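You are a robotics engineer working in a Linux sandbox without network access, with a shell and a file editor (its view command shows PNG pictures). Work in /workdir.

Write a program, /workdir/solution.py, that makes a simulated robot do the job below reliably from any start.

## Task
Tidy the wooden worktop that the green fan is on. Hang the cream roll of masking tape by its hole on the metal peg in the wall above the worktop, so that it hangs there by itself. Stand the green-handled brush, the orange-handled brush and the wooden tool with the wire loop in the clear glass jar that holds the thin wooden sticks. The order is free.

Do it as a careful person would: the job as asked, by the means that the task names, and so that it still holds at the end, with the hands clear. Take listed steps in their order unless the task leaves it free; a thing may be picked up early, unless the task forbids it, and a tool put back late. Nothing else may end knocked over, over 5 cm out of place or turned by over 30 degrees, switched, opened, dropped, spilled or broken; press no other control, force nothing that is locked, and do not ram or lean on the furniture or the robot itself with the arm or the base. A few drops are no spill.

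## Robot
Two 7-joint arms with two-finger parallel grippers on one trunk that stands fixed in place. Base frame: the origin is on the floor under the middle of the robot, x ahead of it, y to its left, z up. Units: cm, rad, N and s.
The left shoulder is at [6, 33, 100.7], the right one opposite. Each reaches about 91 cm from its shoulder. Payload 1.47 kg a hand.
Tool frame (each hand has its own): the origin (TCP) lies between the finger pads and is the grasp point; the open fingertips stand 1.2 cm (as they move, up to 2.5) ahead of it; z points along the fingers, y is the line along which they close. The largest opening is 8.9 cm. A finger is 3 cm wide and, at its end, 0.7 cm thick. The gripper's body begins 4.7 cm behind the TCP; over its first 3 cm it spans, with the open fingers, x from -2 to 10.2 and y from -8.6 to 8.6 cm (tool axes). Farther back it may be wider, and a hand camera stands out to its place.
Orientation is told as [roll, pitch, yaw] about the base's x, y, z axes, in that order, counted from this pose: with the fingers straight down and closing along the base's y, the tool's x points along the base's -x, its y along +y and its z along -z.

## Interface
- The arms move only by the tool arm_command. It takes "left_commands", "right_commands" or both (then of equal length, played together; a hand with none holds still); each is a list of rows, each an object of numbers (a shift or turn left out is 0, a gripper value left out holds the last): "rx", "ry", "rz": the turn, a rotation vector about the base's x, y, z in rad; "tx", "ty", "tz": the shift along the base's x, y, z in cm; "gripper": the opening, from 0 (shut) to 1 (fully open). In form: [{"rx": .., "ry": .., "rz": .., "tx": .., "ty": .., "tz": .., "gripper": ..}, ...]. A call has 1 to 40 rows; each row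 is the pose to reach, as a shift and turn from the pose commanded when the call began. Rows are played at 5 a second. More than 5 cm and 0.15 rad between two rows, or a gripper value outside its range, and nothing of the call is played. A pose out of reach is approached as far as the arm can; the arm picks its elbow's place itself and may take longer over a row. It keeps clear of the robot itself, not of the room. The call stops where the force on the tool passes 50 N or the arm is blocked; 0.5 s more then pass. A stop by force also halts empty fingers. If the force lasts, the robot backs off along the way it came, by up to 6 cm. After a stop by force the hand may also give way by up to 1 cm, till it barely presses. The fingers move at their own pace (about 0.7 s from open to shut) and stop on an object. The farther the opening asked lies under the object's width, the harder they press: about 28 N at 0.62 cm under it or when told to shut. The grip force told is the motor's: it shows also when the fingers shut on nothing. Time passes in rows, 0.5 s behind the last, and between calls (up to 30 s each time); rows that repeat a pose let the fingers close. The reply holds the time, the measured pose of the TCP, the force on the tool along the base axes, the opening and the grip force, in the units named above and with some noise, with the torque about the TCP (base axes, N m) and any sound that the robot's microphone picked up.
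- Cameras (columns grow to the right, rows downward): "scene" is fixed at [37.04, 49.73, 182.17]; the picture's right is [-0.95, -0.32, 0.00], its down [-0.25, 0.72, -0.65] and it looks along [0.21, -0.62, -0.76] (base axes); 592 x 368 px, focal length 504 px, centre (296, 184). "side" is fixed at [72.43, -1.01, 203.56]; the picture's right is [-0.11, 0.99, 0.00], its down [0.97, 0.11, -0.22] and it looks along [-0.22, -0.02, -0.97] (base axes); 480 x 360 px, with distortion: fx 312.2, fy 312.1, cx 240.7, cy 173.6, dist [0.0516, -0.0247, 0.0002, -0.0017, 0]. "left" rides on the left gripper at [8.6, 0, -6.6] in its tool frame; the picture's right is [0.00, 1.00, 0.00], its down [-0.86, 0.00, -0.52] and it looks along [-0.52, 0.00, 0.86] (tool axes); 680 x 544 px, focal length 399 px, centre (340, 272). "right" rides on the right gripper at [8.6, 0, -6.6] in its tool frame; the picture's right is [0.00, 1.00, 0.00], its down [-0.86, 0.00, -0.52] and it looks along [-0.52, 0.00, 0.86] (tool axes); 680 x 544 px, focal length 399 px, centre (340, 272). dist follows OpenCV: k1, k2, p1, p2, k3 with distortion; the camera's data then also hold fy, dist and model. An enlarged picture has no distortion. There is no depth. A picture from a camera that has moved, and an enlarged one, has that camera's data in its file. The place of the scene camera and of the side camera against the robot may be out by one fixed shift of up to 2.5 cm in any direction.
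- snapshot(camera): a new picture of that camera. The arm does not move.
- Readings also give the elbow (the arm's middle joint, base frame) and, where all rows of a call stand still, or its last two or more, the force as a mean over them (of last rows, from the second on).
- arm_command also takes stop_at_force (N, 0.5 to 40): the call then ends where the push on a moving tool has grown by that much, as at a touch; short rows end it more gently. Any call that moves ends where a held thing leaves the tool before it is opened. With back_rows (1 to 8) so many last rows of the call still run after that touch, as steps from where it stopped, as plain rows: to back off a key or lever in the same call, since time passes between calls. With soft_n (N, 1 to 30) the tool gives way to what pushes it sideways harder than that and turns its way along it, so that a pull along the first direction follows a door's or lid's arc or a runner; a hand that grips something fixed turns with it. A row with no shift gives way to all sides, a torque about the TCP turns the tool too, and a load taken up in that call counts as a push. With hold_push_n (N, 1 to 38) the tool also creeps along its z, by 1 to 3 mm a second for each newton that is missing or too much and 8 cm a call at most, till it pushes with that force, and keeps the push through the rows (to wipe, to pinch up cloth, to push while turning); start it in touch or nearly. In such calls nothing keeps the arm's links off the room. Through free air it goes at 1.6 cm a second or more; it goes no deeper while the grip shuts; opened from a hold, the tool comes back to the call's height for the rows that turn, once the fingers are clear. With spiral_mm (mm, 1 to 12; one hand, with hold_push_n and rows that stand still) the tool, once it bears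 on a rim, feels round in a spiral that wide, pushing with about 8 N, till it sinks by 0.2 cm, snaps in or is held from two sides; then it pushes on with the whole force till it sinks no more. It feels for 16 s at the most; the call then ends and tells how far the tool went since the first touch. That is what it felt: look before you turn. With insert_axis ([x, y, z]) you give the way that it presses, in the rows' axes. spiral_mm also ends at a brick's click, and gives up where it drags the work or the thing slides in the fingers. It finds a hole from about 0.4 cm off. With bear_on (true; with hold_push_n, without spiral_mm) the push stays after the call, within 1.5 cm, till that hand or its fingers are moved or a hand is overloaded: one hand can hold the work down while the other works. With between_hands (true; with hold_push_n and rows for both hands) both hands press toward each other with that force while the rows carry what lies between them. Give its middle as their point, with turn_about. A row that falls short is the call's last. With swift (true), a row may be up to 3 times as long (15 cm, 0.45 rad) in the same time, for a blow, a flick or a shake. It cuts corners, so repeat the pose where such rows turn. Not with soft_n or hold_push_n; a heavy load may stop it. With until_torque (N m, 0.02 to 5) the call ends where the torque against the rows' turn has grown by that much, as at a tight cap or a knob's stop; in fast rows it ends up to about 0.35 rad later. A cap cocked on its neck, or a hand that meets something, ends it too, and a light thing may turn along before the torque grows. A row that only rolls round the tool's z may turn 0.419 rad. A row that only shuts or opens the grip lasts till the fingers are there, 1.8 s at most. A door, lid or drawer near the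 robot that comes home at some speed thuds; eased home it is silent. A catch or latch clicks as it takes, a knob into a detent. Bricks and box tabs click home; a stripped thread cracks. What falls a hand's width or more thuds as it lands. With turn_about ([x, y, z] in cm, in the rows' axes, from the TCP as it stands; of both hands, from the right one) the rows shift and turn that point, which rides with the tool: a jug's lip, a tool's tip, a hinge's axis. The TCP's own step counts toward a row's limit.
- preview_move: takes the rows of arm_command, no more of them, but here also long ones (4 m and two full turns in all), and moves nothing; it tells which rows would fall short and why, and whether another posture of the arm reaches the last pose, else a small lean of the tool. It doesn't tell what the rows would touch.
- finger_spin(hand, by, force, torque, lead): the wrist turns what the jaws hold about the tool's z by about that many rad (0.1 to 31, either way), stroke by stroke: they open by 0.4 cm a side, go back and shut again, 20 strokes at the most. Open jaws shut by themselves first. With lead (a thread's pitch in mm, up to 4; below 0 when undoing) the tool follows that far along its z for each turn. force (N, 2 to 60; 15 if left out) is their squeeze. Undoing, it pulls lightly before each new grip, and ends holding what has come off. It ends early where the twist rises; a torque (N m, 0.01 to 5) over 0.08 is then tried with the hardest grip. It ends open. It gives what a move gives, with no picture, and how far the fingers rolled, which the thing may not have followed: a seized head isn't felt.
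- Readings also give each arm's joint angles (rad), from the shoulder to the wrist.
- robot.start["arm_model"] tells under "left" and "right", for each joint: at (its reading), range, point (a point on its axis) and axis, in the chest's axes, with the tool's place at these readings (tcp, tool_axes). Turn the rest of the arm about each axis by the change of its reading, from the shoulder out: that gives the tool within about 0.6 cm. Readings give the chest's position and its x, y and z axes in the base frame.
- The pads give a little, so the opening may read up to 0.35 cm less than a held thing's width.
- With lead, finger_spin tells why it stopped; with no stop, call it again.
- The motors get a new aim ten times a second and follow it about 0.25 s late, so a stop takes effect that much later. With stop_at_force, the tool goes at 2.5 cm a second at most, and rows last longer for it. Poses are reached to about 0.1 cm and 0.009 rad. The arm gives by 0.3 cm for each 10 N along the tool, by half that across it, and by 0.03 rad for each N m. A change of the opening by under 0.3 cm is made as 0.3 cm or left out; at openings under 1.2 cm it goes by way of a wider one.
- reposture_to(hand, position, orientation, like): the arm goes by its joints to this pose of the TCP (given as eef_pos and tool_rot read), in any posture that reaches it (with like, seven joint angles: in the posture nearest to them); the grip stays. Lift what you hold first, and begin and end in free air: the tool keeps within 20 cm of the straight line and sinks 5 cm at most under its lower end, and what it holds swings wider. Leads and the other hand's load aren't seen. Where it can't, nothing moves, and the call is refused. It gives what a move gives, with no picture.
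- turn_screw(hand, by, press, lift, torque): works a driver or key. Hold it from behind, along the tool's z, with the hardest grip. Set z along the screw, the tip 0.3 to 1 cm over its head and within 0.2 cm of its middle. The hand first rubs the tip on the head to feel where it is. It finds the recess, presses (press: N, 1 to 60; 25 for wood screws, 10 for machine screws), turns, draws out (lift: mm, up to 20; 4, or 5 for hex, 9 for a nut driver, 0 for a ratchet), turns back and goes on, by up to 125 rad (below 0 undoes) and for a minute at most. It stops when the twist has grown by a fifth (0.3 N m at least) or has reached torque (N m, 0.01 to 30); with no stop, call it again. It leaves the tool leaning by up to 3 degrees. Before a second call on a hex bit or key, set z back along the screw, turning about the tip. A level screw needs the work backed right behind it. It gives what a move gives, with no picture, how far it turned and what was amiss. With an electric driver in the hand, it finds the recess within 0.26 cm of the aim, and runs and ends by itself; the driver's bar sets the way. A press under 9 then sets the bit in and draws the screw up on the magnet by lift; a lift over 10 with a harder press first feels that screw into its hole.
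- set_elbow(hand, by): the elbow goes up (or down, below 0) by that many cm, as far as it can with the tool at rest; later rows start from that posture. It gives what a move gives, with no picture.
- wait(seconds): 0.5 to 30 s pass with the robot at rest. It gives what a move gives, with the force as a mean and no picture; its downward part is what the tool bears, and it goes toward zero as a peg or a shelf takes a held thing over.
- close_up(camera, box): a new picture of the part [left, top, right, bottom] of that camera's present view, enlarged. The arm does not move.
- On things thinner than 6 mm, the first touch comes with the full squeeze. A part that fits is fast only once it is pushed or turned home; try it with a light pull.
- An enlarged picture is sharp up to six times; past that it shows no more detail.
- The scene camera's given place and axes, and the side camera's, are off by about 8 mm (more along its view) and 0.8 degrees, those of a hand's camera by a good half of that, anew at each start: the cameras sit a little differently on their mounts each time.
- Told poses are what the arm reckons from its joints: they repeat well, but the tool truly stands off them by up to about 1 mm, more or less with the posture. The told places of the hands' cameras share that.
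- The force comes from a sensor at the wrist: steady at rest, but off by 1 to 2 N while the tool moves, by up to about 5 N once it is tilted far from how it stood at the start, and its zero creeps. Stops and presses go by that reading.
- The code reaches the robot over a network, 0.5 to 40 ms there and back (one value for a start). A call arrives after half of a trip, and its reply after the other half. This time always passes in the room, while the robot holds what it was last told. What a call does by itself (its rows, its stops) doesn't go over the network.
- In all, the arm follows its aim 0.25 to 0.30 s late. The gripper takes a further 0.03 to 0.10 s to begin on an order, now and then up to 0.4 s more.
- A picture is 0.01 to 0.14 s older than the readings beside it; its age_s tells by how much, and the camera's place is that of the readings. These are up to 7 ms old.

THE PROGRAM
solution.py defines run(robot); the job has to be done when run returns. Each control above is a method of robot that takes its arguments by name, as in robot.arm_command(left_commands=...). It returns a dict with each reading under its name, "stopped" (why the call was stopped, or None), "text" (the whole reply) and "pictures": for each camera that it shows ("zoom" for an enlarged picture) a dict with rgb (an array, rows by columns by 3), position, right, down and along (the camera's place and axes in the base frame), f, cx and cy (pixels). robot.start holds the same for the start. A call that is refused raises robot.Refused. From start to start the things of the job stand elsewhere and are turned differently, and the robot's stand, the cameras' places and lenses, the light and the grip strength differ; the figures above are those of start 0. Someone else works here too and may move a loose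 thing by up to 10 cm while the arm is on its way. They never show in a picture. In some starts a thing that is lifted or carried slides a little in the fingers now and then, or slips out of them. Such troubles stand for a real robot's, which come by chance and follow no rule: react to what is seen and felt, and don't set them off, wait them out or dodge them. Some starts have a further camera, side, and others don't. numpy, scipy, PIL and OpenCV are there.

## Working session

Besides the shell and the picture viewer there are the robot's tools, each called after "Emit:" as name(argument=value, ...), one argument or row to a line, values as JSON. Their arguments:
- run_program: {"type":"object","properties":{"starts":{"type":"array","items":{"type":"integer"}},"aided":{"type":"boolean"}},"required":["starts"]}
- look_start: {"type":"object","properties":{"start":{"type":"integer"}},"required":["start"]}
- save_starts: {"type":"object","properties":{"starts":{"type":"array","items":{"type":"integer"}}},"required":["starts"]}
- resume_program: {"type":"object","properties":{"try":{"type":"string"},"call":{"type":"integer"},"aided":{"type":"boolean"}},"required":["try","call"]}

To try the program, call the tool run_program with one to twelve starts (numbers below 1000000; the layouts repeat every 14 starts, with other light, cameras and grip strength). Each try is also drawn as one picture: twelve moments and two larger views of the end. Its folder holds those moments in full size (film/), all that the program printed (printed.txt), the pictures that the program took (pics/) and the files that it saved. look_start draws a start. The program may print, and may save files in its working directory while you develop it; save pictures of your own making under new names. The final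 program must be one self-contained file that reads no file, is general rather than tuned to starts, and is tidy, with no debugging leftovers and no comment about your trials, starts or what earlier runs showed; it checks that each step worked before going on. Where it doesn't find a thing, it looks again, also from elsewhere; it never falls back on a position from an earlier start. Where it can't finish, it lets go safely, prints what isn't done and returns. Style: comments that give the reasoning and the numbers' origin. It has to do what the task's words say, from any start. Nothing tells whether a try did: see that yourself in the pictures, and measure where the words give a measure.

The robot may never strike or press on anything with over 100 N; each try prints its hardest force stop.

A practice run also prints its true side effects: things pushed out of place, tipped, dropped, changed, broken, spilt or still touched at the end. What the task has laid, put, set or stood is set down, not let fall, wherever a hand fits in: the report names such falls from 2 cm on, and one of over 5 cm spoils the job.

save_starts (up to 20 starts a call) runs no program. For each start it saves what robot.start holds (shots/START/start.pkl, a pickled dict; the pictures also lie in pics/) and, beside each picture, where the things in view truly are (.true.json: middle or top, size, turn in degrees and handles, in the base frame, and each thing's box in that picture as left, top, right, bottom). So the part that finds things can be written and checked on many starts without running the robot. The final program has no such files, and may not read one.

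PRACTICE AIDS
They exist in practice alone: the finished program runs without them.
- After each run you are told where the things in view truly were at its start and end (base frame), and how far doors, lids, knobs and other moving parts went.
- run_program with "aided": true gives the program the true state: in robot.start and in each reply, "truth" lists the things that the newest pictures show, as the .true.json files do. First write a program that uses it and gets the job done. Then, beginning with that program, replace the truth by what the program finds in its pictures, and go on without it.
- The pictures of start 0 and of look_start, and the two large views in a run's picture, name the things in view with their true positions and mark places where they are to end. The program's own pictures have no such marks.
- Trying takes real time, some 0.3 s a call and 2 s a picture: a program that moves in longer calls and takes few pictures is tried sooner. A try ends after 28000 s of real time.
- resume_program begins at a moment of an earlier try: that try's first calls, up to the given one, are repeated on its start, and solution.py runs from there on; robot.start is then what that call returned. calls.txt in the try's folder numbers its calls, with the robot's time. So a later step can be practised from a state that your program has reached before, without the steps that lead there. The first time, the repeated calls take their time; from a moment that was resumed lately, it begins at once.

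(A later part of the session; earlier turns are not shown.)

```bash
cd /workdir && sed -n 420,830p solution.py
```

```text
            found = found + clear * np.tanh(1.5 * np.maximum(flanks - inside, -0.05))
            seen = seen + clear
        return np.sum(self.weights * found / np.maximum(seen, 1), axis=0)


def find_lying_tool(tool, views, top, centre, reach):
    """The likeliest place (foot and direction) of the tool on the worktop within reach of centre, and its score."""
    step, height = 0.125, top.z + max(tool.radii)
    ground = grid(centre, reach, step, height)
    flat, seen = flat_picture(views, ground)
    layers = np.dstack([tool.unlikeness(flat), seen & top.holds(ground, -0.5)])
    size, flank = len(ground), round((max(tool.radii) + 0.3) / step)
    handle, head = round(tool.handle / step), round((tool.head - tool.handle) / step)
    candidates = []
    for angle in np.radians(np.arange(0, 360, 3)):
        # In a copy turned by this angle the tool runs along the rows, so running sums score every place.
        warp = cv2.getRotationMatrix2D((size // 2, size // 2), np.degrees(angle), 1)
        warp[:, 2] += size // 5
        turned = cv2.blur(cv2.warpAffine(layers, warp, (size + size // 5 * 2,) * 2), (4, 2))
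        flanks = np.minimum(np.roll(turned, flank, 0), np.roll(turned, -flank, 0))
        sums = np.cumsum(np.clip(flanks - turned, 0, 0.7) * (turned[..., 2:] > 0.99), axis=1)
        scores = (sums[:, handle:-head, 0] - sums[:, :-handle - head, 0]
                  + sums[:, handle + head:, 1] - sums[:, handle:-head, 1])
        row, column = np.unravel_index(scores.argmax(), scores.shape)
        foot = ground[0, 0, :2] + step * (cv2.invertAffineTransform(warp) @ (column, row, 1))
        candidates.append((np.append(foot, height), heading(angle)))
    match = ToolMatch(tool, views)
    foot, direction = max(candidates, key=lambda place: match(*place))
    # The handle alone matches either way round; the finer fit of both ways tells which end has the head.
    place, score = max((fit_lying_tool(match, foot, direction),
                        fit_lying_tool(match, foot + direction * tool.handle, -direction)), key=lambda fit: fit[1])
    # A streak may pass for a handle, but has no grey head on it; only an edge of the worktop may have both.
    whole = match.shares(*place).min() > TOOL_GLIMPSED and top.holds(place[0] + tool.length / 2 * place[1], 0.7)
    return place, score if whole else 0.0


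def fit_lying_tool(match, foot, direction):
    """The best place near this one, and its score."""
    side = np.cross(UP, direction)

    def placed(at_foot, further, along):     # sideways at the foot and 10 cm from it, and along the tool
        return foot + along * direction + at_foot * side, unit(10 * direction + (further - at_foot) * side)

    shifts, score = best_near(lambda shifts: match(*placed(*shifts)), np.zeros(3), (0.15, 0.15, 0.5))
    return placed(*shifts), score


def held_tool(tool, view, gripped):
    """The held tool's foot and direction in the tool frame, or None if it does not show. From where it was
    gripped it can slide and pivot between the pads. The camera lies in that plane and sees an upright bar,
    whose two ends tell both. The foot has to have bare wood behind it."""
    (position, frame), step = view.tool_pose, 0.05
    along = np.arange(-6, tool.head, step)
    axis = gripped[0] + along[:, None] * gripped[1]

    def tone(aside):
        return view.sample(view.tone, position + (axis + np.multiply.outer(aside, (0, 1, 0))) @ frame.T)

    # The ferrule begins where the hue steps from the handle's to grey; brightness says nothing between the pads.
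    hue = tone(np.outer((-0.12, 0, 0.12), np.ones_like(along))).mean(0)[:, 1:]
    coloured = np.linalg.norm(hue - GREY[1:], axis=-1) - np.linalg.norm(hue - tool.tone[1:], axis=-1)
    steps = np.correlate(coloured, np.repeat((1, -1), round(0.8 / step)), "same") * step
    end = np.argmax(np.where(np.abs(along - tool.handle + 1) < 2, steps, -np.inf))
    # From there outward, the handle runs as far as it keeps its own tone against both its flanks.
    runs = []
    for skew in np.arange(-0.04, 0.041, 0.005):
        middle = skew * (tool.pinch - along)
        inside = tone(middle + np.outer((-0.5, 0, 0.5), tool.radius(along))).mean(0)
        flanks = tone(middle + np.outer((-1, 1), tool.radius(np.maximum(along, 3)) + 0.2))
        own = np.median(inside[(along > 1) & (along < tool.handle - 2)], axis=0)
        off = [np.linalg.norm((part - own) * (0.4, 1, 1), axis=-1) / 0.15 for part in (inside, flanks)]
        gains = np.cumsum(np.tanh(np.maximum(off[1].min(0) - off[0], 0))[end::-1] - 0.35) * step
        runs.append((gains.max(), end - gains.argmax(), middle))
    gain, start, middle = max(runs, key=lambda run: run[0])
    # The foot is one handle's length from the ferrule, on the line of sight to the bar's end. Seen at
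    # about 45 degrees, the edge of the blunt end shows one radius further out than its middle.
    eye = (view.eye - position) @ frame
    sight = unit(axis[start] + tool.radii[0] * gripped[1] + (0, middle[start], 0) - eye)
    nearest = eye + sight * (sight @ (axis[end] - eye))
    beyond = tool.handle ** 2 - np.sum((axis[end] - nearest) ** 2)
    if gain < 0.1 * tool.handle or beyond < 0:
        return None
    foot = nearest + np.sqrt(beyond) * sight
    return foot, unit(axis[end] - foot)


def standing_score(tool, view, jar):
    """How well the tool shows standing in the jar in a view from the side, leaning any way."""
    match, side = ToolMatch(tool, [view]), unit(np.cross(UP, view.eye - jar))
    offsets = np.arange(-2.7, 2.8, 0.15)        # across the jar, at its floor and at its rim
    return max(match(jar + JAR_FLOOR * UP + low * side, unit((high - low) * side + (JAR_HEIGHT - JAR_FLOOR) * UP))
               for low, high in itertools.product(offsets, offsets))


# ---------------------------------------------------------------------------
# Round things: the jar, the roll of tape and the plate of the peg.
# ---------------------------------------------------------------------------

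JAR_RADIUS, JAR_HEIGHT, JAR_FLOOR = 3.1, 10.5, 0.5
ROLL_OUTER, ROLL_INNER, ROLL_WIDTH = 4.87, 4.25, 1.9
PEG_RADIUS, PEG_LENGTH, PLATE_RADIUS, PLATE_THICKNESS = 0.35, 7.2, 1.8, 0.3
# The circles that show each thing, as (height along its axis, radius).
JAR_FOOT_CIRCLES = ((JAR_FLOOR, 2.7), (0.05, JAR_RADIUS))      # from the side, the rim hardly shows
JAR_CIRCLES = JAR_FOOT_CIRCLES + ((JAR_HEIGHT, 2.8), (JAR_HEIGHT, JAR_RADIUS))
ROLL_CIRCLES = ((ROLL_WIDTH, ROLL_INNER), (ROLL_WIDTH, ROLL_OUTER))
PLATE_CIRCLES = ((PLATE_THICKNESS / 2, PLATE_RADIUS),)
# In plain view these score about 0.85, 0.45 and 0.65; other things in the room stay under 0.3.
ROLL_SEEN, JAR_SEEN, PLATE_SEEN = 0.38, 0.3, 0.4
WALL_AXES = axes((-1, 0, 0), (0, -1, 0))     # z points out of the wall, at the robot


def edge_field(tone, blur, half):
    """Strength (0 to 1; a half at that slope per pixel) and direction of the edges in a picture of tones.
    The direction is given by the doubled angle of the slope, which ignores an edge's sign."""
    smooth = cv2.GaussianBlur(tone, (0, 0), blur)
    gx, gy = (cv2.Sobel(smooth, cv2.CV_32F, *order) / 8 for order in ((1, 0), (0, 1)))
    strength = np.sum(gx ** 2 + gy ** 2, -1, keepdims=True) + half ** 2
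    return np.dstack([np.sum(gx ** 2 - gy ** 2, -1), np.sum(2 * gx * gy, -1)]) / strength


def circle_scores(views, circles, centre, frame, reach, step):
    """Places for a thing's foot in the plane of frame's x and y, and for each the share of its
    circles along which the views show an edge that runs with the circle."""
    margin = round(max(radius for _, radius in circles) / step) + 3
    offsets = grid((0, 0), margin * step, step, 0)
    distance, twice = np.linalg.norm(offsets, axis=-1), 2 * np.arctan2(offsets[..., 1], offsets[..., 0])
    plane = centre + grid((0, 0), reach + margin * step, step, 0) @ frame.T
    scores = 0
    for height, radius in circles:
        field, seen = np.zeros(plane.shape[:2] + (2,), np.float32), 0
        for view in views:
            sheet = view.sample(np.dstack([view.tone, view.clear]), plane + height * frame[:, 2])
            clear = cv2.erode(sheet[..., 3], np.ones((5, 5))) > 0.99
            field += edge_field(sheet[..., :3], 1.0, 0.03) * clear[..., None]
            seen = seen + clear
        ring = np.exp(-0.5 * ((distance - radius) / step) ** 2)
        field /= np.maximum(seen, len(views) // 2 + 1)[..., None]      # what few views show counts less
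        for part, phase in enumerate((np.cos(twice), np.sin(twice))):
            scores = scores + cv2.filter2D(field[..., part], -1, ring * phase / ring.sum())
    inner = (slice(margin, -margin),) * 2
    return plane[inner], scores[inner] / len(circles)


def find_round(views, circles, centre, frame, reach, allowed=None):
    """Best foot for a round thing within reach of centre, and its score: first coarsely, then finely."""
    places, scores = circle_scores(views, circles, centre, frame, reach, 0.15)
    if allowed:
        scores = scores * allowed(places)
    places, fine = circle_scores(views, circles, peak(scores, places), frame, 0.4, 0.05)
    return peak(fine, places), float(scores.max())


class RollMatch:
    """Scores any pose of the roll in one close view: the share of its four rims that show as edges."""

    def __init__(self, view):
        # In the hand or on the peg, the roll is in front of the fixtures: only the fingers can hide it.
        self.view, self.field = view, edge_field(view.tone, 2.5, 0.015) * view.unhidden()[..., None]
        angles = np.linspace(0, 2 * np.pi, 72, endpoint=False)
        self.rims = np.array([radius * heading(angles) + height * UP
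                              for radius in (ROLL_INNER, ROLL_OUTER) for height in (0, ROLL_WIDTH)])

    def __call__(self, foot, frame):
        points = foot + self.rims @ frame.T
        pixels = self.view.project(points)
        run = np.roll(pixels, 1, 1) - np.roll(pixels, -1, 1)
        twice = 2 * np.arctan2(run[..., 1], run[..., 0])
        field = self.view.sample(self.field, points)
        return -float(np.mean(field[..., 0] * np.cos(twice) + field[..., 1] * np.sin(twice)))


# ---------------------------------------------------------------------------
# The right arm: its shape, its reach, and moves that keep clear of the obstacles.
# ---------------------------------------------------------------------------

SHOULDER = np.array([6.0, -33.0, 100.7])
# From the arm model: the wrist joint lies 24.7 behind the TCP and 7.6 to the side, 19.3 to 64.9 from the shoulder.
WRIST_BACK, WRIST_ASIDE, FOLDED, STRETCH = 24.7, 7.6, 19.3, 64.9
PAD_HALF_WIDTH = 1.5
AMPLE = 4.0     # more room than this makes no difference
HAND_PARTS = [
    block((-2.0, -5.1, -15), (2.9, 5.1, -4.7)), cylinder((0, 0, -8), (0, 0, -8), 3.9),      # body and flange
    block((-6.0, -1.7, -11.7), (-3.0, 1.7, -8)),                                            # cable box
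    block((7.2, -1.4, -9.2), (10.2, 1.4, -5.8)), block((2.9, -1.0, -13), (8.5, 1.0, -8.5)),     # camera and stalk
]


class Trouble(Exception):
    """A step did not work; the message says what was seen or felt."""


def hand_axes(yaw, pitch=0.0, roll=0.0):
    """Tool axes with the camera on the side that yaw points to; pitch swings the fingers from down to that side."""
    return Rotation.from_euler("ZXY", (yaw, roll, -pitch)).as_matrix() @ np.diag([1.0, -1.0, -1.0])


def hand_angles(pose):
    """Yaw, pitch and roll as above, but with yaw counted from the arm's own direction. The last joint
    ends just short of half a turn either way from there, so a move must not pass through half a turn."""
    yaw, roll, pitch = Rotation.from_matrix(pose[1] @ np.diag([1.0, -1.0, -1.0])).as_euler("ZXY")
    return np.array([wrap(yaw - bearing(pose[0] - SHOULDER)), -pitch, roll])


def between(start, goal, stride=3.0):
    """Poses along the straight way, about stride cm and 0.035 rad per cm of stride apart."""
    first, last = hand_angles(start), hand_angles(goal)
    swing = np.linalg.norm(last - first) + abs(bearing(goal[0] - SHOULDER) - bearing(start[0] - SHOULDER))
    count = int(max(np.linalg.norm(goal[0] - start[0]), swing / 0.035) / stride) + 1
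    poses = []
    for share in np.arange(1, count + 1) / count:
        position, (yaw, pitch, roll) = start[0] + share * (goal[0] - start[0]), first + share * (last - first)
        poses.append((position, hand_axes(yaw + bearing(position - SHOULDER), pitch, roll)))
    return poses


def shifted(pose, shift):
    return pose[0] + shift, pose[1]


def wrist(pose):
    behind = pose[0] - WRIST_BACK * pose[1][:, 2]
    return behind + WRIST_ASIDE * axes(pose[1][:, 2], SHOULDER - behind)[:, 0]


def stretch(pose):
    return np.linalg.norm(wrist(pose) - SHOULDER)


def drawn_in(poses, most):
    """The poses, each drawn toward the shoulder as far as it would stretch the arm by more than most."""
    return [shifted(pose, max(stretch(pose) - most, 0) * unit(SHOULDER - wrist(pose))) for pose in poses]


def reachable(pose, spare=0.8):
    """Neither folded up nor stretched out, with that much to spare, and short of the last joint's end."""
    return FOLDED + spare < stretch(pose) < STRETCH - spare and abs(hand_angles(pose)[0]) < 2.85


@functools.lru_cache
def hand_points(opening):
    """Points about 0.7 cm apart on the edges and diagonals of the hand's parts, in the tool frame."""
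    points = np.concatenate([np.linspace(a, b, int(np.linalg.norm(b - a) / 0.7) + 2)
                             for part in finger_parts(opening) + HAND_PARTS
                             for a, b in part[ConvexHull(part).simplices[:, [[0, 1], [1, 2], [2, 0]]].reshape(-1, 2)]])
    return points[np.unique(np.round(points / 0.6), axis=0, return_index=True)[1]]


def clearance(pose, opening, solids, load=()):
    """Least distance of hand, load (points in the tool frame), wrist and forearm from the solids, up to AMPLE."""
    points = pose[0] + np.vstack([hand_points(round(opening, 1)), *load]) @ pose[1].T
    # Wrist and forearm are 5.5 cm balls. Joint 6 has its motor on one side; the elbow is taken on the low side.
    joint, along = wrist(pose), pose[1][:, 2]
    balls = np.vstack([pose[0] - np.outer((19, WRIST_BACK), along), joint + 4 * unit(np.cross(joint - pose[0], along)),
                       joint + np.outer((0, 6, 12, 18, 24), unit(SHOULDER + 12 * UP - joint))])
    middle = points.mean(0, keepdims=True)
    extent = np.linalg.norm(points - middle, axis=1).max()
    return min([AMPLE, *(solid.clearance(balls) - 5.5 for solid in solids),
                *(solid.clearance(points) for solid in solids if solid.clearance(middle) < extent + AMPLE)])


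def route(start, goal, opening, solids, load, level):
    """The shortest of a few ways that stay in reach and clear of the solids: straight out to this level or
    higher, across with 1.2 cm to spare, and straight in. Returns (out and across, in), or None."""
    def clear(poses, least):
        return all(reachable(p, 0.3) and clearance(p, opening, solids, load) > least for p in poses)

    def ways_along(pose, directions):
        room, ways = clearance(pose, opening, solids, load), [(0, pose)]
        for direction in directions:
            last = pose
            for length in (4, 8, 12, 16, 20, 25, 30, 40):
                out = shifted(pose, length * unit(direction))
                if not clear(between(last, out, 1.5), min(room, 1.2) - 0.15):
                    break
                ways.append((length, last := out))
        return [(length, p) for length, p in ways if p[0][2] > level and clearance(p, opening, solids, load) > 1.2]

    def ways_out(pose):
        """Up, back along the fingers or toward the shoulder; from under an overhang, slanting to any side."""
        inward = unit((SHOULDER - pose[0]) * (1, 1, 0))
        all_round = heading(np.radians(np.arange(0, 360, 30)))
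        return (ways_along(pose, (UP, -pose[1][:, 2], UP + 0.5 * inward, UP + 2 * inward))
                or ways_along(pose, [*(UP + 0.3 * all_round), *(UP + 1.5 * all_round)]))

    if not clear([goal], 0.1):
        return None
    pairs = sorted(itertools.product(ways_out(start), ways_out(goal)), key=lambda pair: pair[0][0] + pair[1][0])
    for (_, out), (length, back_in) in pairs:
        across = drawn_in(between(out, back_in), max(STRETCH - 1.5, stretch(out), stretch(back_in)))
        if clear(across[len(across) // 2::4] + across, 1.2):     # the middle first: it fails soonest
            return between(start, out, 2.0) + across, between(back_in, goal, 2.0) if length else []
    return None


class Arm:
    """The chain of joints, from the robot's own model of it."""

    def __init__(self, start):
        self.model, self.chest = start["arm_model"]["right"], np.array(start["chest position"])

    def pose(self, joints):
        model = self.model
        position, tool = np.array(model["tcp"]), np.transpose(model["tool_axes"])
        for point, axis, angle in reversed(list(zip(model["point"], model["axis"], joints - model["at"]))):
            swing = turn(angle * unit(axis))
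            position, tool = point + swing @ (position - point), swing @ tool
        return self.chest + position, tool

    def upright(self, pose):
        """Joint angles for this pose with the elbow on top (joint 3 near 0) and no wrist flip (joint 6 above 0)."""
        def misfit(joints):
            position, tool = self.pose(joints)
            return [*(position - pose[0]), *(30 * turn_between(tool, pose[1])), 0.3 * joints[2], 0.1 * joints[4]]

        low, high = np.transpose(self.model["range"])
        low[5] = 0.25
        guess = [bearing(pose[0] - SHOULDER), 0, 0, 1.5, 0, 1.5, -hand_angles(pose)[0]]
        return least_squares(misfit, np.clip(guess, low, high), bounds=(low, high), ftol=1e-4).x


class Hand:
    """The right hand and its camera."""

    def __init__(self, robot):
        self.robot, self.reading, self.arm, self.mount = robot, robot.start, Arm(robot.start), np.zeros(6)

    @property
    def pose(self):
        tool = Rotation.from_euler("xyz", self.reading["right_tool_rot"]).as_matrix() @ FINGERS_DOWN
        return np.array(self.reading["right_eef_pos"], float), tool

    @property
    def opening(self):
        return self.reading["right_gripper_width"]

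    @property
    def shut(self):
        """Shut on nothing: the thinnest thing held keeps the fingers 0.3 cm apart."""
        return self.opening < 0.15

    def rows(self, poses):
        (position, tool), turned, rows = self.pose, np.zeros(3), []
        for place, frame in poses:
            short = turn_between(tool, frame)
            # Past half a turn, the same turn is told the long way round, so that the rows run on smoothly.
            long = short * (1 - 2 * np.pi / max(np.linalg.norm(short), 1e-9))
            turned = long if short @ turned < -1 else short
            rows.append(dict(zip(("tx", "ty", "tz", "rx", "ry", "rz"), map(float, (*place - position, *turned)))))
        return rows

    def play(self, poses, **options):
        """Pass through the poses and settle at the last. Returns why the robot stopped early, or None."""
        poses = poses + poses[-1:] * 2
        for first in range(0, len(poses), 24):      # 24 rows turn by less than half a turn
            self.reading = self.robot.arm_command(right_commands=self.rows(poses[first:first + 24]), **options)
            if self.reading["stopped"]:
                return self.reading["stopped"]
        position, tool = self.pose
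        if np.linalg.norm(position - poses[-1][0]) > 0.6 or np.linalg.norm(turn_between(tool, poses[-1][1])) > 0.05:
            raise Trouble("the arm fell short of its pose")
        return None

    def follow(self, poses):
        stopped = poses and self.play(poses)
        if stopped:
            raise Trouble(stopped)

    def go(self, goal, stride=2.0):
        self.follow(between(self.pose, goal, stride))

    def feel(self, goal, force, stride=0.15):
        """Creep toward the goal; True if something was touched on the way. force is above the sensor's 2 N drift."""
        return self.play(between(self.pose, goal, stride), stop_at_force=force) is not None

    def can_follow(self, poses):
        sparse = poses[::-1][::max(3, len(poses) // 30)][::-1]
        return not any("fall short" in key for key in self.robot.preview_move(right_commands=self.rows(sparse)))

    def straighten(self, solids, load):
        """The arm picks its own posture, and over a few turns the elbow sinks sideways or the wrist flips.
        Undo that by the joints if the hand has room for the swerve; else just raise the elbow."""
        joints, upright = np.array(self.reading["right_joint angles"]), self.arm.upright(self.pose)
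        if np.abs(upright - joints).max() < 0.4:
            return
        swerve = [self.arm.pose(between_joints) for between_joints in np.linspace(joints, upright, 12)]
        with contextlib.suppress(self.robot.Refused):
            if all(clearance(pose, self.opening, solids, load) > 2.0 for pose in swerve):
                self.reading = self.robot.reposture_to(
                    hand="right", position=self.reading["right_eef_pos"], orientation=self.reading["right_tool_rot"],
                    like=upright.tolist())
            else:
                self.reading = self.robot.set_elbow(hand="right", by=20)
            if self.reading["stopped"]:
                raise Trouble(self.reading["stopped"])

    def grip(self, opening):
        self.reading = self.robot.arm_command(right_commands=[{"gripper": opening / FULL_OPENING}] * 4)

    def picture(self, zoom=None, around=None):
        """The hand camera's view, or the part round a pixel (else the middle) enlarged."""
        if zoom:
            size = np.array(self.robot.start["pictures"]["right"]["rgb"].shape[1::-1])
            half = size / zoom / 2
            middle = size / 2 if around is None else np.clip(around, half, size - half)
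            box = np.concatenate([middle - half, middle + half]).round().astype(int).tolist()
            picture = self.robot.close_up(camera="right", box=box)["pictures"]["zoom"]
        else:
            picture = self.robot.snapshot(camera="right")["pictures"]["right"]
        return View(picture, self.pose, self.opening, self.mount)
```

```bash
cd /workdir && sed -n 830,1210p solution.py
```

```text
# ---------------------------------------------------------------------------
# What the robot knows of the room, and how it looks round.
# ---------------------------------------------------------------------------

LEVEL = np.eye(3)
HOVER = 2.5     # the hand takes a last look from this far above a grasp
# Camera place and aim from the worktop's middle, and the camera's side of the hand in degrees. Between
# them these views see round the fan, the drawers and the jar, and keep the fingers 30 cm up.
SURVEY = [((-22, 21, 46), (0, 7, 0), 135), ((-10, 1, 50), (-8, -1, 0), 90), ((-2, 27, 42), (6, 19, 0), 0),
          ((6, -9, 48), (2, -9, 0), 0), ((-16, -23, 44), (-8, -9, 0), 17)]


class Scene:
    def __init__(self, hand):
        self.hand, self.top = hand, None
        self.jar = self.roll = self.peg = None      # the middles of their feet; the peg's on the wall
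        self.lying = {}                             # tool: (foot, direction)
        self.load = []                              # points of what the hand holds, in the tool frame
        self.taken_at = None                        # the pose and the opening with which it was picked up
        self.brought_to_jar = set()                 # tools that have been carried over its rim
        self.let_into_jar = set()                   # those of them that left the fingers with their foot inside
        self.surveys = 0

    def solids(self, *but):
        """All obstacles except the named ones."""
        if self.top is None:
            return []
        top = self.top
        wall, side = top.high[0], top.low[1]
        found = dict(top.solids)
        shapes = {"worktop": [block((-99, -199, 0), (199, 199, top.z))],
                  "wall": [block((wall, -199, 0), (199, 199, 299))],
                  "plug": [block((wall - 4.5, -199, 0), (199, 199, top.z + 20))],
                  # The next bench is cluttered and has not been looked at: keep 25 cm above it.
                  "bench": [block((top.low[0], -199, 0), (199, side - 3, top.z + 25))]}
        if self.jar is not None:
            shapes["jar"] = [cylinder(self.jar, JAR_HEIGHT * UP, JAR_RADIUS)]
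            # All that a 16 cm stick can sweep above the rim, from upright to leaning right across the jar.
            shapes["sticks"] = [np.vstack([cylinder(self.jar + height * UP, 0.01 * UP, radius)
                                           for height, radius in ((JAR_HEIGHT, JAR_RADIUS), (14.3, 4.9), (16.6, 3))])]
        if self.roll is not None:
            shapes["roll"] = [cylinder(self.roll, ROLL_WIDTH * UP, ROLL_OUTER)]
        if self.peg is not None:    # with room for the roll that is to hang there
            shapes["peg"] = [block(self.peg + (-PEG_LENGTH, -5, -9), self.peg + (0, 5, 2))]
        for tool, (foot, direction) in self.lying.items():
            shapes[tool.name] = [cylinder(foot, tool.length * direction, 0.6)]
        found.update({name: [Solid(corners) for corners in parts] for name, parts in shapes.items()})
        return [solid for name, solids in found.items() if name not in but for solid in solids]

    def reach(self, goal):
        """Go to the goal clear of all obstacles. False, without a move, if there is no way that the arm can follow."""
        hand, solids = self.hand, self.solids()
        # Crossing 18 cm above the worktop, the forearm passes over the jar however the elbow swings meanwhile.
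        way = route(hand.pose, goal, hand.opening, solids, self.load, self.top.z + 18 if self.top else 0)
        if way is None or not hand.can_follow(way[0] + way[1]):
            return False
        hand.follow(way[0])
        hand.straighten(solids, self.load)
        hand.follow(way[1])
        return True

    def travel(self, goal):
        if not self.reach(goal):
            raise Trouble("no clear way for the arm")

    def picture(self, zoom=None, around=None):
        view = self.hand.picture(zoom, around)
        return self.top.adopt(view) if self.top else view

    def look(self, eye, target, side, zoom=None):
        """Picture of the target from eye, the camera on that side of the hand, or as near to that as the arm can."""
        inward, solids = unit((SHOULDER - eye) * (1, 1, 0)), self.solids()
        poses = (camera_pose(eye + back * inward + rise * UP, target, turn(spin * unit(target - eye)) @ side)
                 for back in range(0, 30, 2) for rise in (0, 5) for spin in (0, 0.4, -0.4))
        roomy = (pose for pose in poses
                 if reachable(pose, 2.0) and clearance(pose, self.hand.opening, solids, self.load) > 2.0)
        if not any(self.reach(pose) for pose in itertools.islice(roomy, 8)):
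            raise Trouble("no clear way to a viewpoint")
        return self.picture(zoom)

    def survey_views(self, middle):
        """The survey's views. Each round stands a little elsewhere, against glare and blind spots."""
        offset = 4.0 * heading(2.4 * self.surveys) * (self.surveys > 0)
        self.surveys += 1
        return [self.look(middle + eye + offset, middle + aim + offset, heading(np.radians(side)))
                for eye, aim, side in SURVEY]

    def find_worktop(self):
        """Find the worktop under the hand, measure the camera's mount on it, and map what stands there."""
        views, middle = [self.picture()], None
        for step in ((4, 10, 0), (6, -14, 0), (4, 12, 0), (-8, 8, 4)):
            self.hand.go(*drawn_in([shifted(self.hand.pose, np.array(step))], STRETCH - 2))
            views.append(self.picture())
            middle = rough_top(*views[-2:])
            if middle is not None:
                break
        else:
            raise Trouble("the worktop was not found")
        # From where the hand starts, the things along the wall hide the rear third: 9 cm on is the middle.
        middle = middle + (9, 0, 0)
        for _ in range(3):
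            views += self.survey_views(middle)
            found = calibrate(views, middle)
            if found:
                self.hand.mount, z, marks = found
                self.top = Worktop(views, z, marks)
                return views
        raise Trouble("the views of the worktop did not agree")

    def survey(self):
        """Find the fixtures, the jar and whatever lies on the worktop anew. What is not seen is forgotten."""
        if self.top is None:
            views = self.find_worktop()
        else:
            views = self.survey_views(self.top.middle)
            self.top.find_fixtures(views)
        top = self.top
        roll, score = find_round(views, ROLL_CIRCLES, top.middle, LEVEL, 32, top.holds)
        self.roll = roll if score > ROLL_SEEN else None
        finds = {tool: find_lying_tool(tool, views, top, top.middle, 34) for tool in TOOLS}
        last_seen, self.lying = self.lying, {tool: place for tool, (place, score) in finds.items()
                                             if score > TOOL_SEEN and tool not in self.let_into_jar}
        self.find_jar(views)
        # From this far, glare can dim a tool. So faint or unexpected finds, and places that seem
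        # to have emptied, get a look from close above.
        for tool, (place, score) in finds.items():
            hint = place if score > TOOL_GLIMPSED else last_seen.get(tool)
            if hint and tool not in self.lying:
                with contextlib.suppress(Trouble):
                    self.look_at_tool(tool, hint)

    def find_jar(self, views):
        """From afar the glass is faint, so the likeliest places are checked from above. The roll's
        rings partly match the jar's circles, so its place is left out."""
        top, ruled_out = self.top, [] if self.roll is None else [self.roll]
        for _ in range(3):
            self.jar, _ = find_round(views, JAR_CIRCLES, top.middle, LEVEL, 32, lambda places: np.all(
                [top.holds(places, 1), *(np.linalg.norm(places - spot, axis=-1) > 7 for spot in ruled_out)], axis=0))
            ruled_out.append(self.jar)
            with contextlib.suppress(Trouble):
                self.look_into_jar()
                return
        raise Trouble("the jar was not found")

    def look_at_tool(self, tool, expected):
        """Find the tool from close above, and return how far it is from the expected place. Two views a sidestep
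        apart agree only on what lies on the wood, not on the sticks. They aim short, to see past the fingers."""
        points = tool_points(tool, expected)
        centre = points.mean(0)
        out = heading(bearing(centre - SHOULDER))
        aside = np.cross(UP, out) * np.copysign(1, np.cross(UP, out) @ (self.top.middle - centre))
        # To overrule the fingers' word that it went into the jar, it has to be in plain view.
        enough = TOOL_PLAIN if tool in self.let_into_jar else TOOL_SEEN
        for sidesteps in ((4, -4), (10, 18)):       # from the second pair, any glare lies elsewhere
            views = [self.look(centre + 33 * UP + step * aside, centre - 6 * out, out) for step in sidesteps]
            place, score = find_lying_tool(tool, views, self.top, centre, 19)
            if score > enough:
                self.lying[tool] = place
                return np.linalg.norm(tool_points(tool, place) - points, axis=1).max()
        raise Trouble(f"the {tool.name} is no longer near where it was seen")

    def look_at_wall(self, target, offset, zoom=None):
        """With the camera under the hand it looks ahead while the fingers still point well down. That keeps
        the wrist bent: straightened, it tends to flip over, which costs reach."""
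        return self.look(target + offset, target, -UP, zoom)

    def find_peg(self):
        """Find the peg's round plate on the wall, then its depth from two enlarged views."""
        top = self.top
        wall = np.array([top.high[0], top.middle[1], top.z + 40])
        views = []
        for aside, higher in ((15, 0), (-15, 0), (10, 15), (10, -12)):
            views.append(self.look_at_wall(wall + (0, aside, higher), (-42, 17 - aside, 2 - higher)))
            peg, score = find_round(views, PLATE_CIRCLES, wall, WALL_AXES, 38)
            if len(views) > 1 and score > PLATE_SEEN:
                break
        else:
            raise Trouble("the peg was not found")
        views = [self.look_at_wall(peg, offset, zoom=4) for offset in ((-30, -3, -7), (-30, -3, 11))]
        fits = [find_round([view], PLATE_CIRCLES, peg, WALL_AXES, 2) for view in views]
        inset = np.array([PLATE_THICKNESS / 2, 0, 0])       # from the plate's middle to the wall
        lines = [(view.eye, unit(foot - inset - view.eye)) for view, (foot, _) in zip(views, fits)]
        middle, miss = meet(*lines[0], *lines[1])
        if min(score for _, score in fits) < PLATE_SEEN or miss > 0.5:
            raise Trouble("the close views of the peg's plate did not agree")
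        self.peg = middle + inset

    def sees_jar(self):
        """Whether the jar's foot shows, from where the hand is, at the place where it was last seen."""
        jar, score = find_round([self.picture()], JAR_FOOT_CIRCLES, self.jar, LEVEL, 1.5)
        return score > JAR_SEEN - 0.05 and np.linalg.norm(jar - self.jar) < 0.9

    def rest(self):
        """Go to free air over the worktop, where there is room to undo even a flip of the wrist."""
        position = self.top.middle + (-10, 0, 40)
        self.travel((position, hand_axes(bearing(position - SHOULDER), 0.4)))

    def look_into_jar(self):
        """Find the jar exactly, from straight above. The camera is aimed 8 cm beside it, so that the fingers
        and what they hold do not hide it. Returns an enlarged view into the jar."""
        for _ in range(3):
            below = self.jar
            view = self.look(below + 36 * UP, below + (8, 0, 0), heading(np.pi / 2))
            jar, score = find_round([view], JAR_CIRCLES, below, LEVEL, 14, self.top.holds)
            if score < JAR_SEEN:
                break
            self.jar = jar
            if np.linalg.norm(jar - below) < 0.7:
                return self.picture(3, view.project(jar))
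        raise Trouble("the jar did not show from above")

    def shut_on(self, least, most, load):
        """Grip a thing of this width and lift it a little. False, with the fingers open again, if it is not there."""
        hand = self.hand
        self.taken_at = hand.pose, hand.opening
        hand.grip(0)
        if not least < hand.opening < most:
            hand.grip(self.taken_at[1])
            return False
        self.load = load
        hand.go(shifted(hand.pose, HOVER * UP), 1.0)
        return True

    def let_go(self, opening):
        self.hand.grip(opening)
        self.load = []

    def set_down(self, pose, opening):
        """From just above this pose, lower the load till it bears on the worktop, and let go."""
        if not self.hand.feel(shifted(pose, -0.8 * UP), 3.0):
            raise Trouble("the worktop was not felt under the load")
        self.let_go(opening)
        self.hand.go(shifted(self.hand.pose, HOVER * UP), 1.0)

    def put_back(self):
        """Set the load down as it was picked up: at the same place, or else at the nearest free one."""
        (pose, opening), solids = self.taken_at, self.solids("worktop")
        for shift in sorted(grid((0, 0), 20, 4, 0).reshape(-1, 3), key=np.linalg.norm):
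            place = shifted(pose, shift)
            free = (self.top.holds(place[0] + self.load[0] @ place[1].T, 0.5).all()
                    and clearance(place, opening, solids, self.load) > 0.1)
            # A load that has slid or pivoted in the fingers needs more room under the hand.
            if free and any(self.reach(shifted(place, rise * UP)) for rise in (HOVER, 7, 13)):
                return self.set_down(place, opening)
        raise Trouble("there is no place to put the load back")


# ---------------------------------------------------------------------------
# Hanging the roll: it is taken by its wall, one finger inside, so it stays round and its hole stays free.
# ---------------------------------------------------------------------------

ROLL_OPENING = 3.2      # 1.2 cm to spare on either side of the roll's wall
ROLL_MIDWALL = (ROLL_OUTER + ROLL_INNER) / 2
THREAD_BELOW = 1.0      # the roll's middle passes this far under the peg: 1.7 cm clear of its upturned tip


def roll_grasps(scene):
    """Fingers-down poses astride the roll's wall, roomiest first. The roll is to the hand's left, so that
    at the peg the hand is on the shoulder's side of it; the fingertips stay 0.25 cm above the wood."""
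    solids, grasps = scene.solids("worktop", "roll"), []
    for yaw in np.radians(np.arange(-150, 151, 15)):
        for pitch in np.radians((0, 15, -15)):
            tool = hand_axes(yaw, pitch)
            tip = scene.roll + ROLL_MIDWALL * tool[:, 1] + (0.25 + PAD_HALF_WIDTH * abs(np.sin(pitch))) * UP
            pose = tip - fingertip(ROLL_OPENING) * tool[:, 2], tool
            poses = [shifted(pose, rise * UP) for rise in (0, 2, 4)]
            if all(map(reachable, poses)):
                room = min(clearance(p, ROLL_OPENING, solids) for p in poses)
                if room > 0.3:
                    grasps.append((min(room, 2.5) - 0.2 * abs(yaw) - 5 * abs(pitch), pose))
    return [pose for _, pose in sorted(grasps, key=lambda grasp: -grasp[0])]


def roll_in_place(scene):
    """Look at the roll from where the hand is. False if it has moved, with its new place noted."""
    roll, score = find_round([scene.picture()], ROLL_CIRCLES, scene.roll, LEVEL, 13, scene.top.holds)
    if score < ROLL_SEEN:
        raise Trouble("the roll is no longer where it was seen")
    moved, scene.roll = np.linalg.norm(roll - scene.roll), roll
    return moved < 0.7


def take_roll(scene):
    """Grip the roll and lift it a little."""
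    hand = scene.hand
    hand.grip(ROLL_OPENING)
    for _ in range(5):
        grasp = next((grasp for grasp in roll_grasps(scene)[:8] if scene.reach(shifted(grasp, 4 * UP))), None)
        if grasp is None:
            raise Trouble("the hand cannot get at the roll")
        if not roll_in_place(scene):
            continue
        if hand.feel(grasp, 3.0, 0.3):
            hand.go(shifted(hand.pose, 0.2 * UP))
        position, tool = hand.pose
        # A touch in the last 0.8 cm was the wood; a higher one was the top of the roll.
        if position[2] < grasp[0][2] + 1.0:
            # The flat pads bridge the curved 0.65 cm wall, so they stop at about 0.85.
            if scene.shut_on(0.4, 1.4, roll_points(((scene.roll - position) @ tool, tool.T))):
                scene.roll = None
                return
        hand.go(shifted(hand.pose, 4 * UP))
    raise Trouble("the fingers did not get hold of the roll's wall")


def roll_in_hand(scene):
    """The held roll's foot and axes in the tool frame, as the camera shows them. Between the pads it can
    slide along the fingers and tip about the line on which they close; the grip also squashes it a little."""
    match, (position, tool) = RollMatch(scene.picture()), scene.hand.pose

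    def placed(x, z, tip, squash=1.0):       # x and z of its middle
        frame = np.diag([1, squash, 1]) @ turn((0, tip, 0)) @ np.diag([1.0, -1.0, -1.0])
        return np.array([x, -ROLL_MIDWALL * squash, z]) - frame[:, 2] * ROLL_WIDTH / 2, frame

    def score(values):
        foot, frame = placed(*values)
        return match(position + tool @ foot, tool @ frame)

    tried = itertools.product(np.arange(-0.8, 0.9, 0.2), np.arange(0.2, 3.6, 0.2), np.arange(-0.6, 0.61, 0.06),
                              (0.88, 0.92, 0.96, 1))
    values, best = max((best_near(score, start, (0.1, 0.1, 0.03, 0.02)) for start in sorted(tried, key=score)[-4:]),
                       key=lambda fit: fit[1])
    if best < 0.2:      # half hidden by the fingers it scores about 0.35, and 0.25 if it slides partly out of view
        raise Trouble("the roll is not seen in the hand")
    held = placed(*values[:3])
    scene.load = roll_points(held)
    return held


def roll_points(held):
    return [held[0] + cylinder((0, 0, 0), ROLL_WIDTH * UP, ROLL_OUTER) @ held[1].T]


def threading_pose(peg, held):
    """Hand pose that has the peg through the held roll. The peg is near the end of the arm's reach, so the
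    roll stays further off the wall, and the hand turns toward the shoulder, as far as that demands."""
    foot, frame = held
    for spare, yaw, gap in itertools.product((1.2, 0.5), np.radians((0, 5, 10)), (1.8, 2.3, 2.8)):
        tool = hand_axes(yaw, np.pi / 2 - np.arctan2(frame[0, 2], -frame[2, 2]))
        # Once the roll has slid further in, the fingertips come nearest to the wall.
        nearest = np.max((np.vstack([*roll_points(held), hand_points(0.8)]) - foot) @ tool.T, axis=0)[0]
        pose = peg - (gap + nearest, 0, THREAD_BELOW) - tool @ foot, tool
        if reachable(pose, spare):
            return pose
    raise Trouble("the peg is out of reach")


def hang_roll(scene):
    hand = scene.hand
    take_roll(scene)
    held = roll_in_hand(scene)
    back = np.array([-PEG_LENGTH - 1.5, 0, 0])
    scene.travel(shifted(threading_pose(scene.peg, held), back))
    held = roll_in_hand(scene)
    pose = threading_pose(scene.peg, held)
    hand.go(shifted(pose, back))
    if hand.feel(pose, 3.0, 0.4):
        hand.go(shifted(pose, back))
        raise Trouble("the roll met something on its way over the peg")
    # Lowered by its inner radius, the roll has to meet the peg; 1.5 cm more allows for all errors.
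    touched = hand.feel(shifted(pose, -(ROLL_INNER - PEG_RADIUS - THREAD_BELOW + 1.5) * UP), 2.5)
    if not touched:
        hand.go(pose)
        hand.go(shifted(pose, back))
        raise Trouble("the roll did not come to rest on the peg")
    scene.let_go(ROLL_OPENING)
    hand.go(shifted(hand.pose, -3 * hand.pose[1][:, 2]), 0.7)
    hand.go(shifted(hand.pose, back))
    scene.rest()


def roll_hangs(scene):
    """Whether the roll shows just under the peg, with the peg through its hole."""
    centre = scene.peg - (ROLL_INNER - PEG_RADIUS) * UP
    for offset in ((-32, -4, 2), (-30, 0, 10)):
        view = scene.look_at_wall(centre, offset, zoom=2)
        match = RollMatch(view)

        def score(values):      # its shift from there, and its swing about the upright
            return match(centre + values[:3], turn(values[3] * UP) @ WALL_AXES)
```

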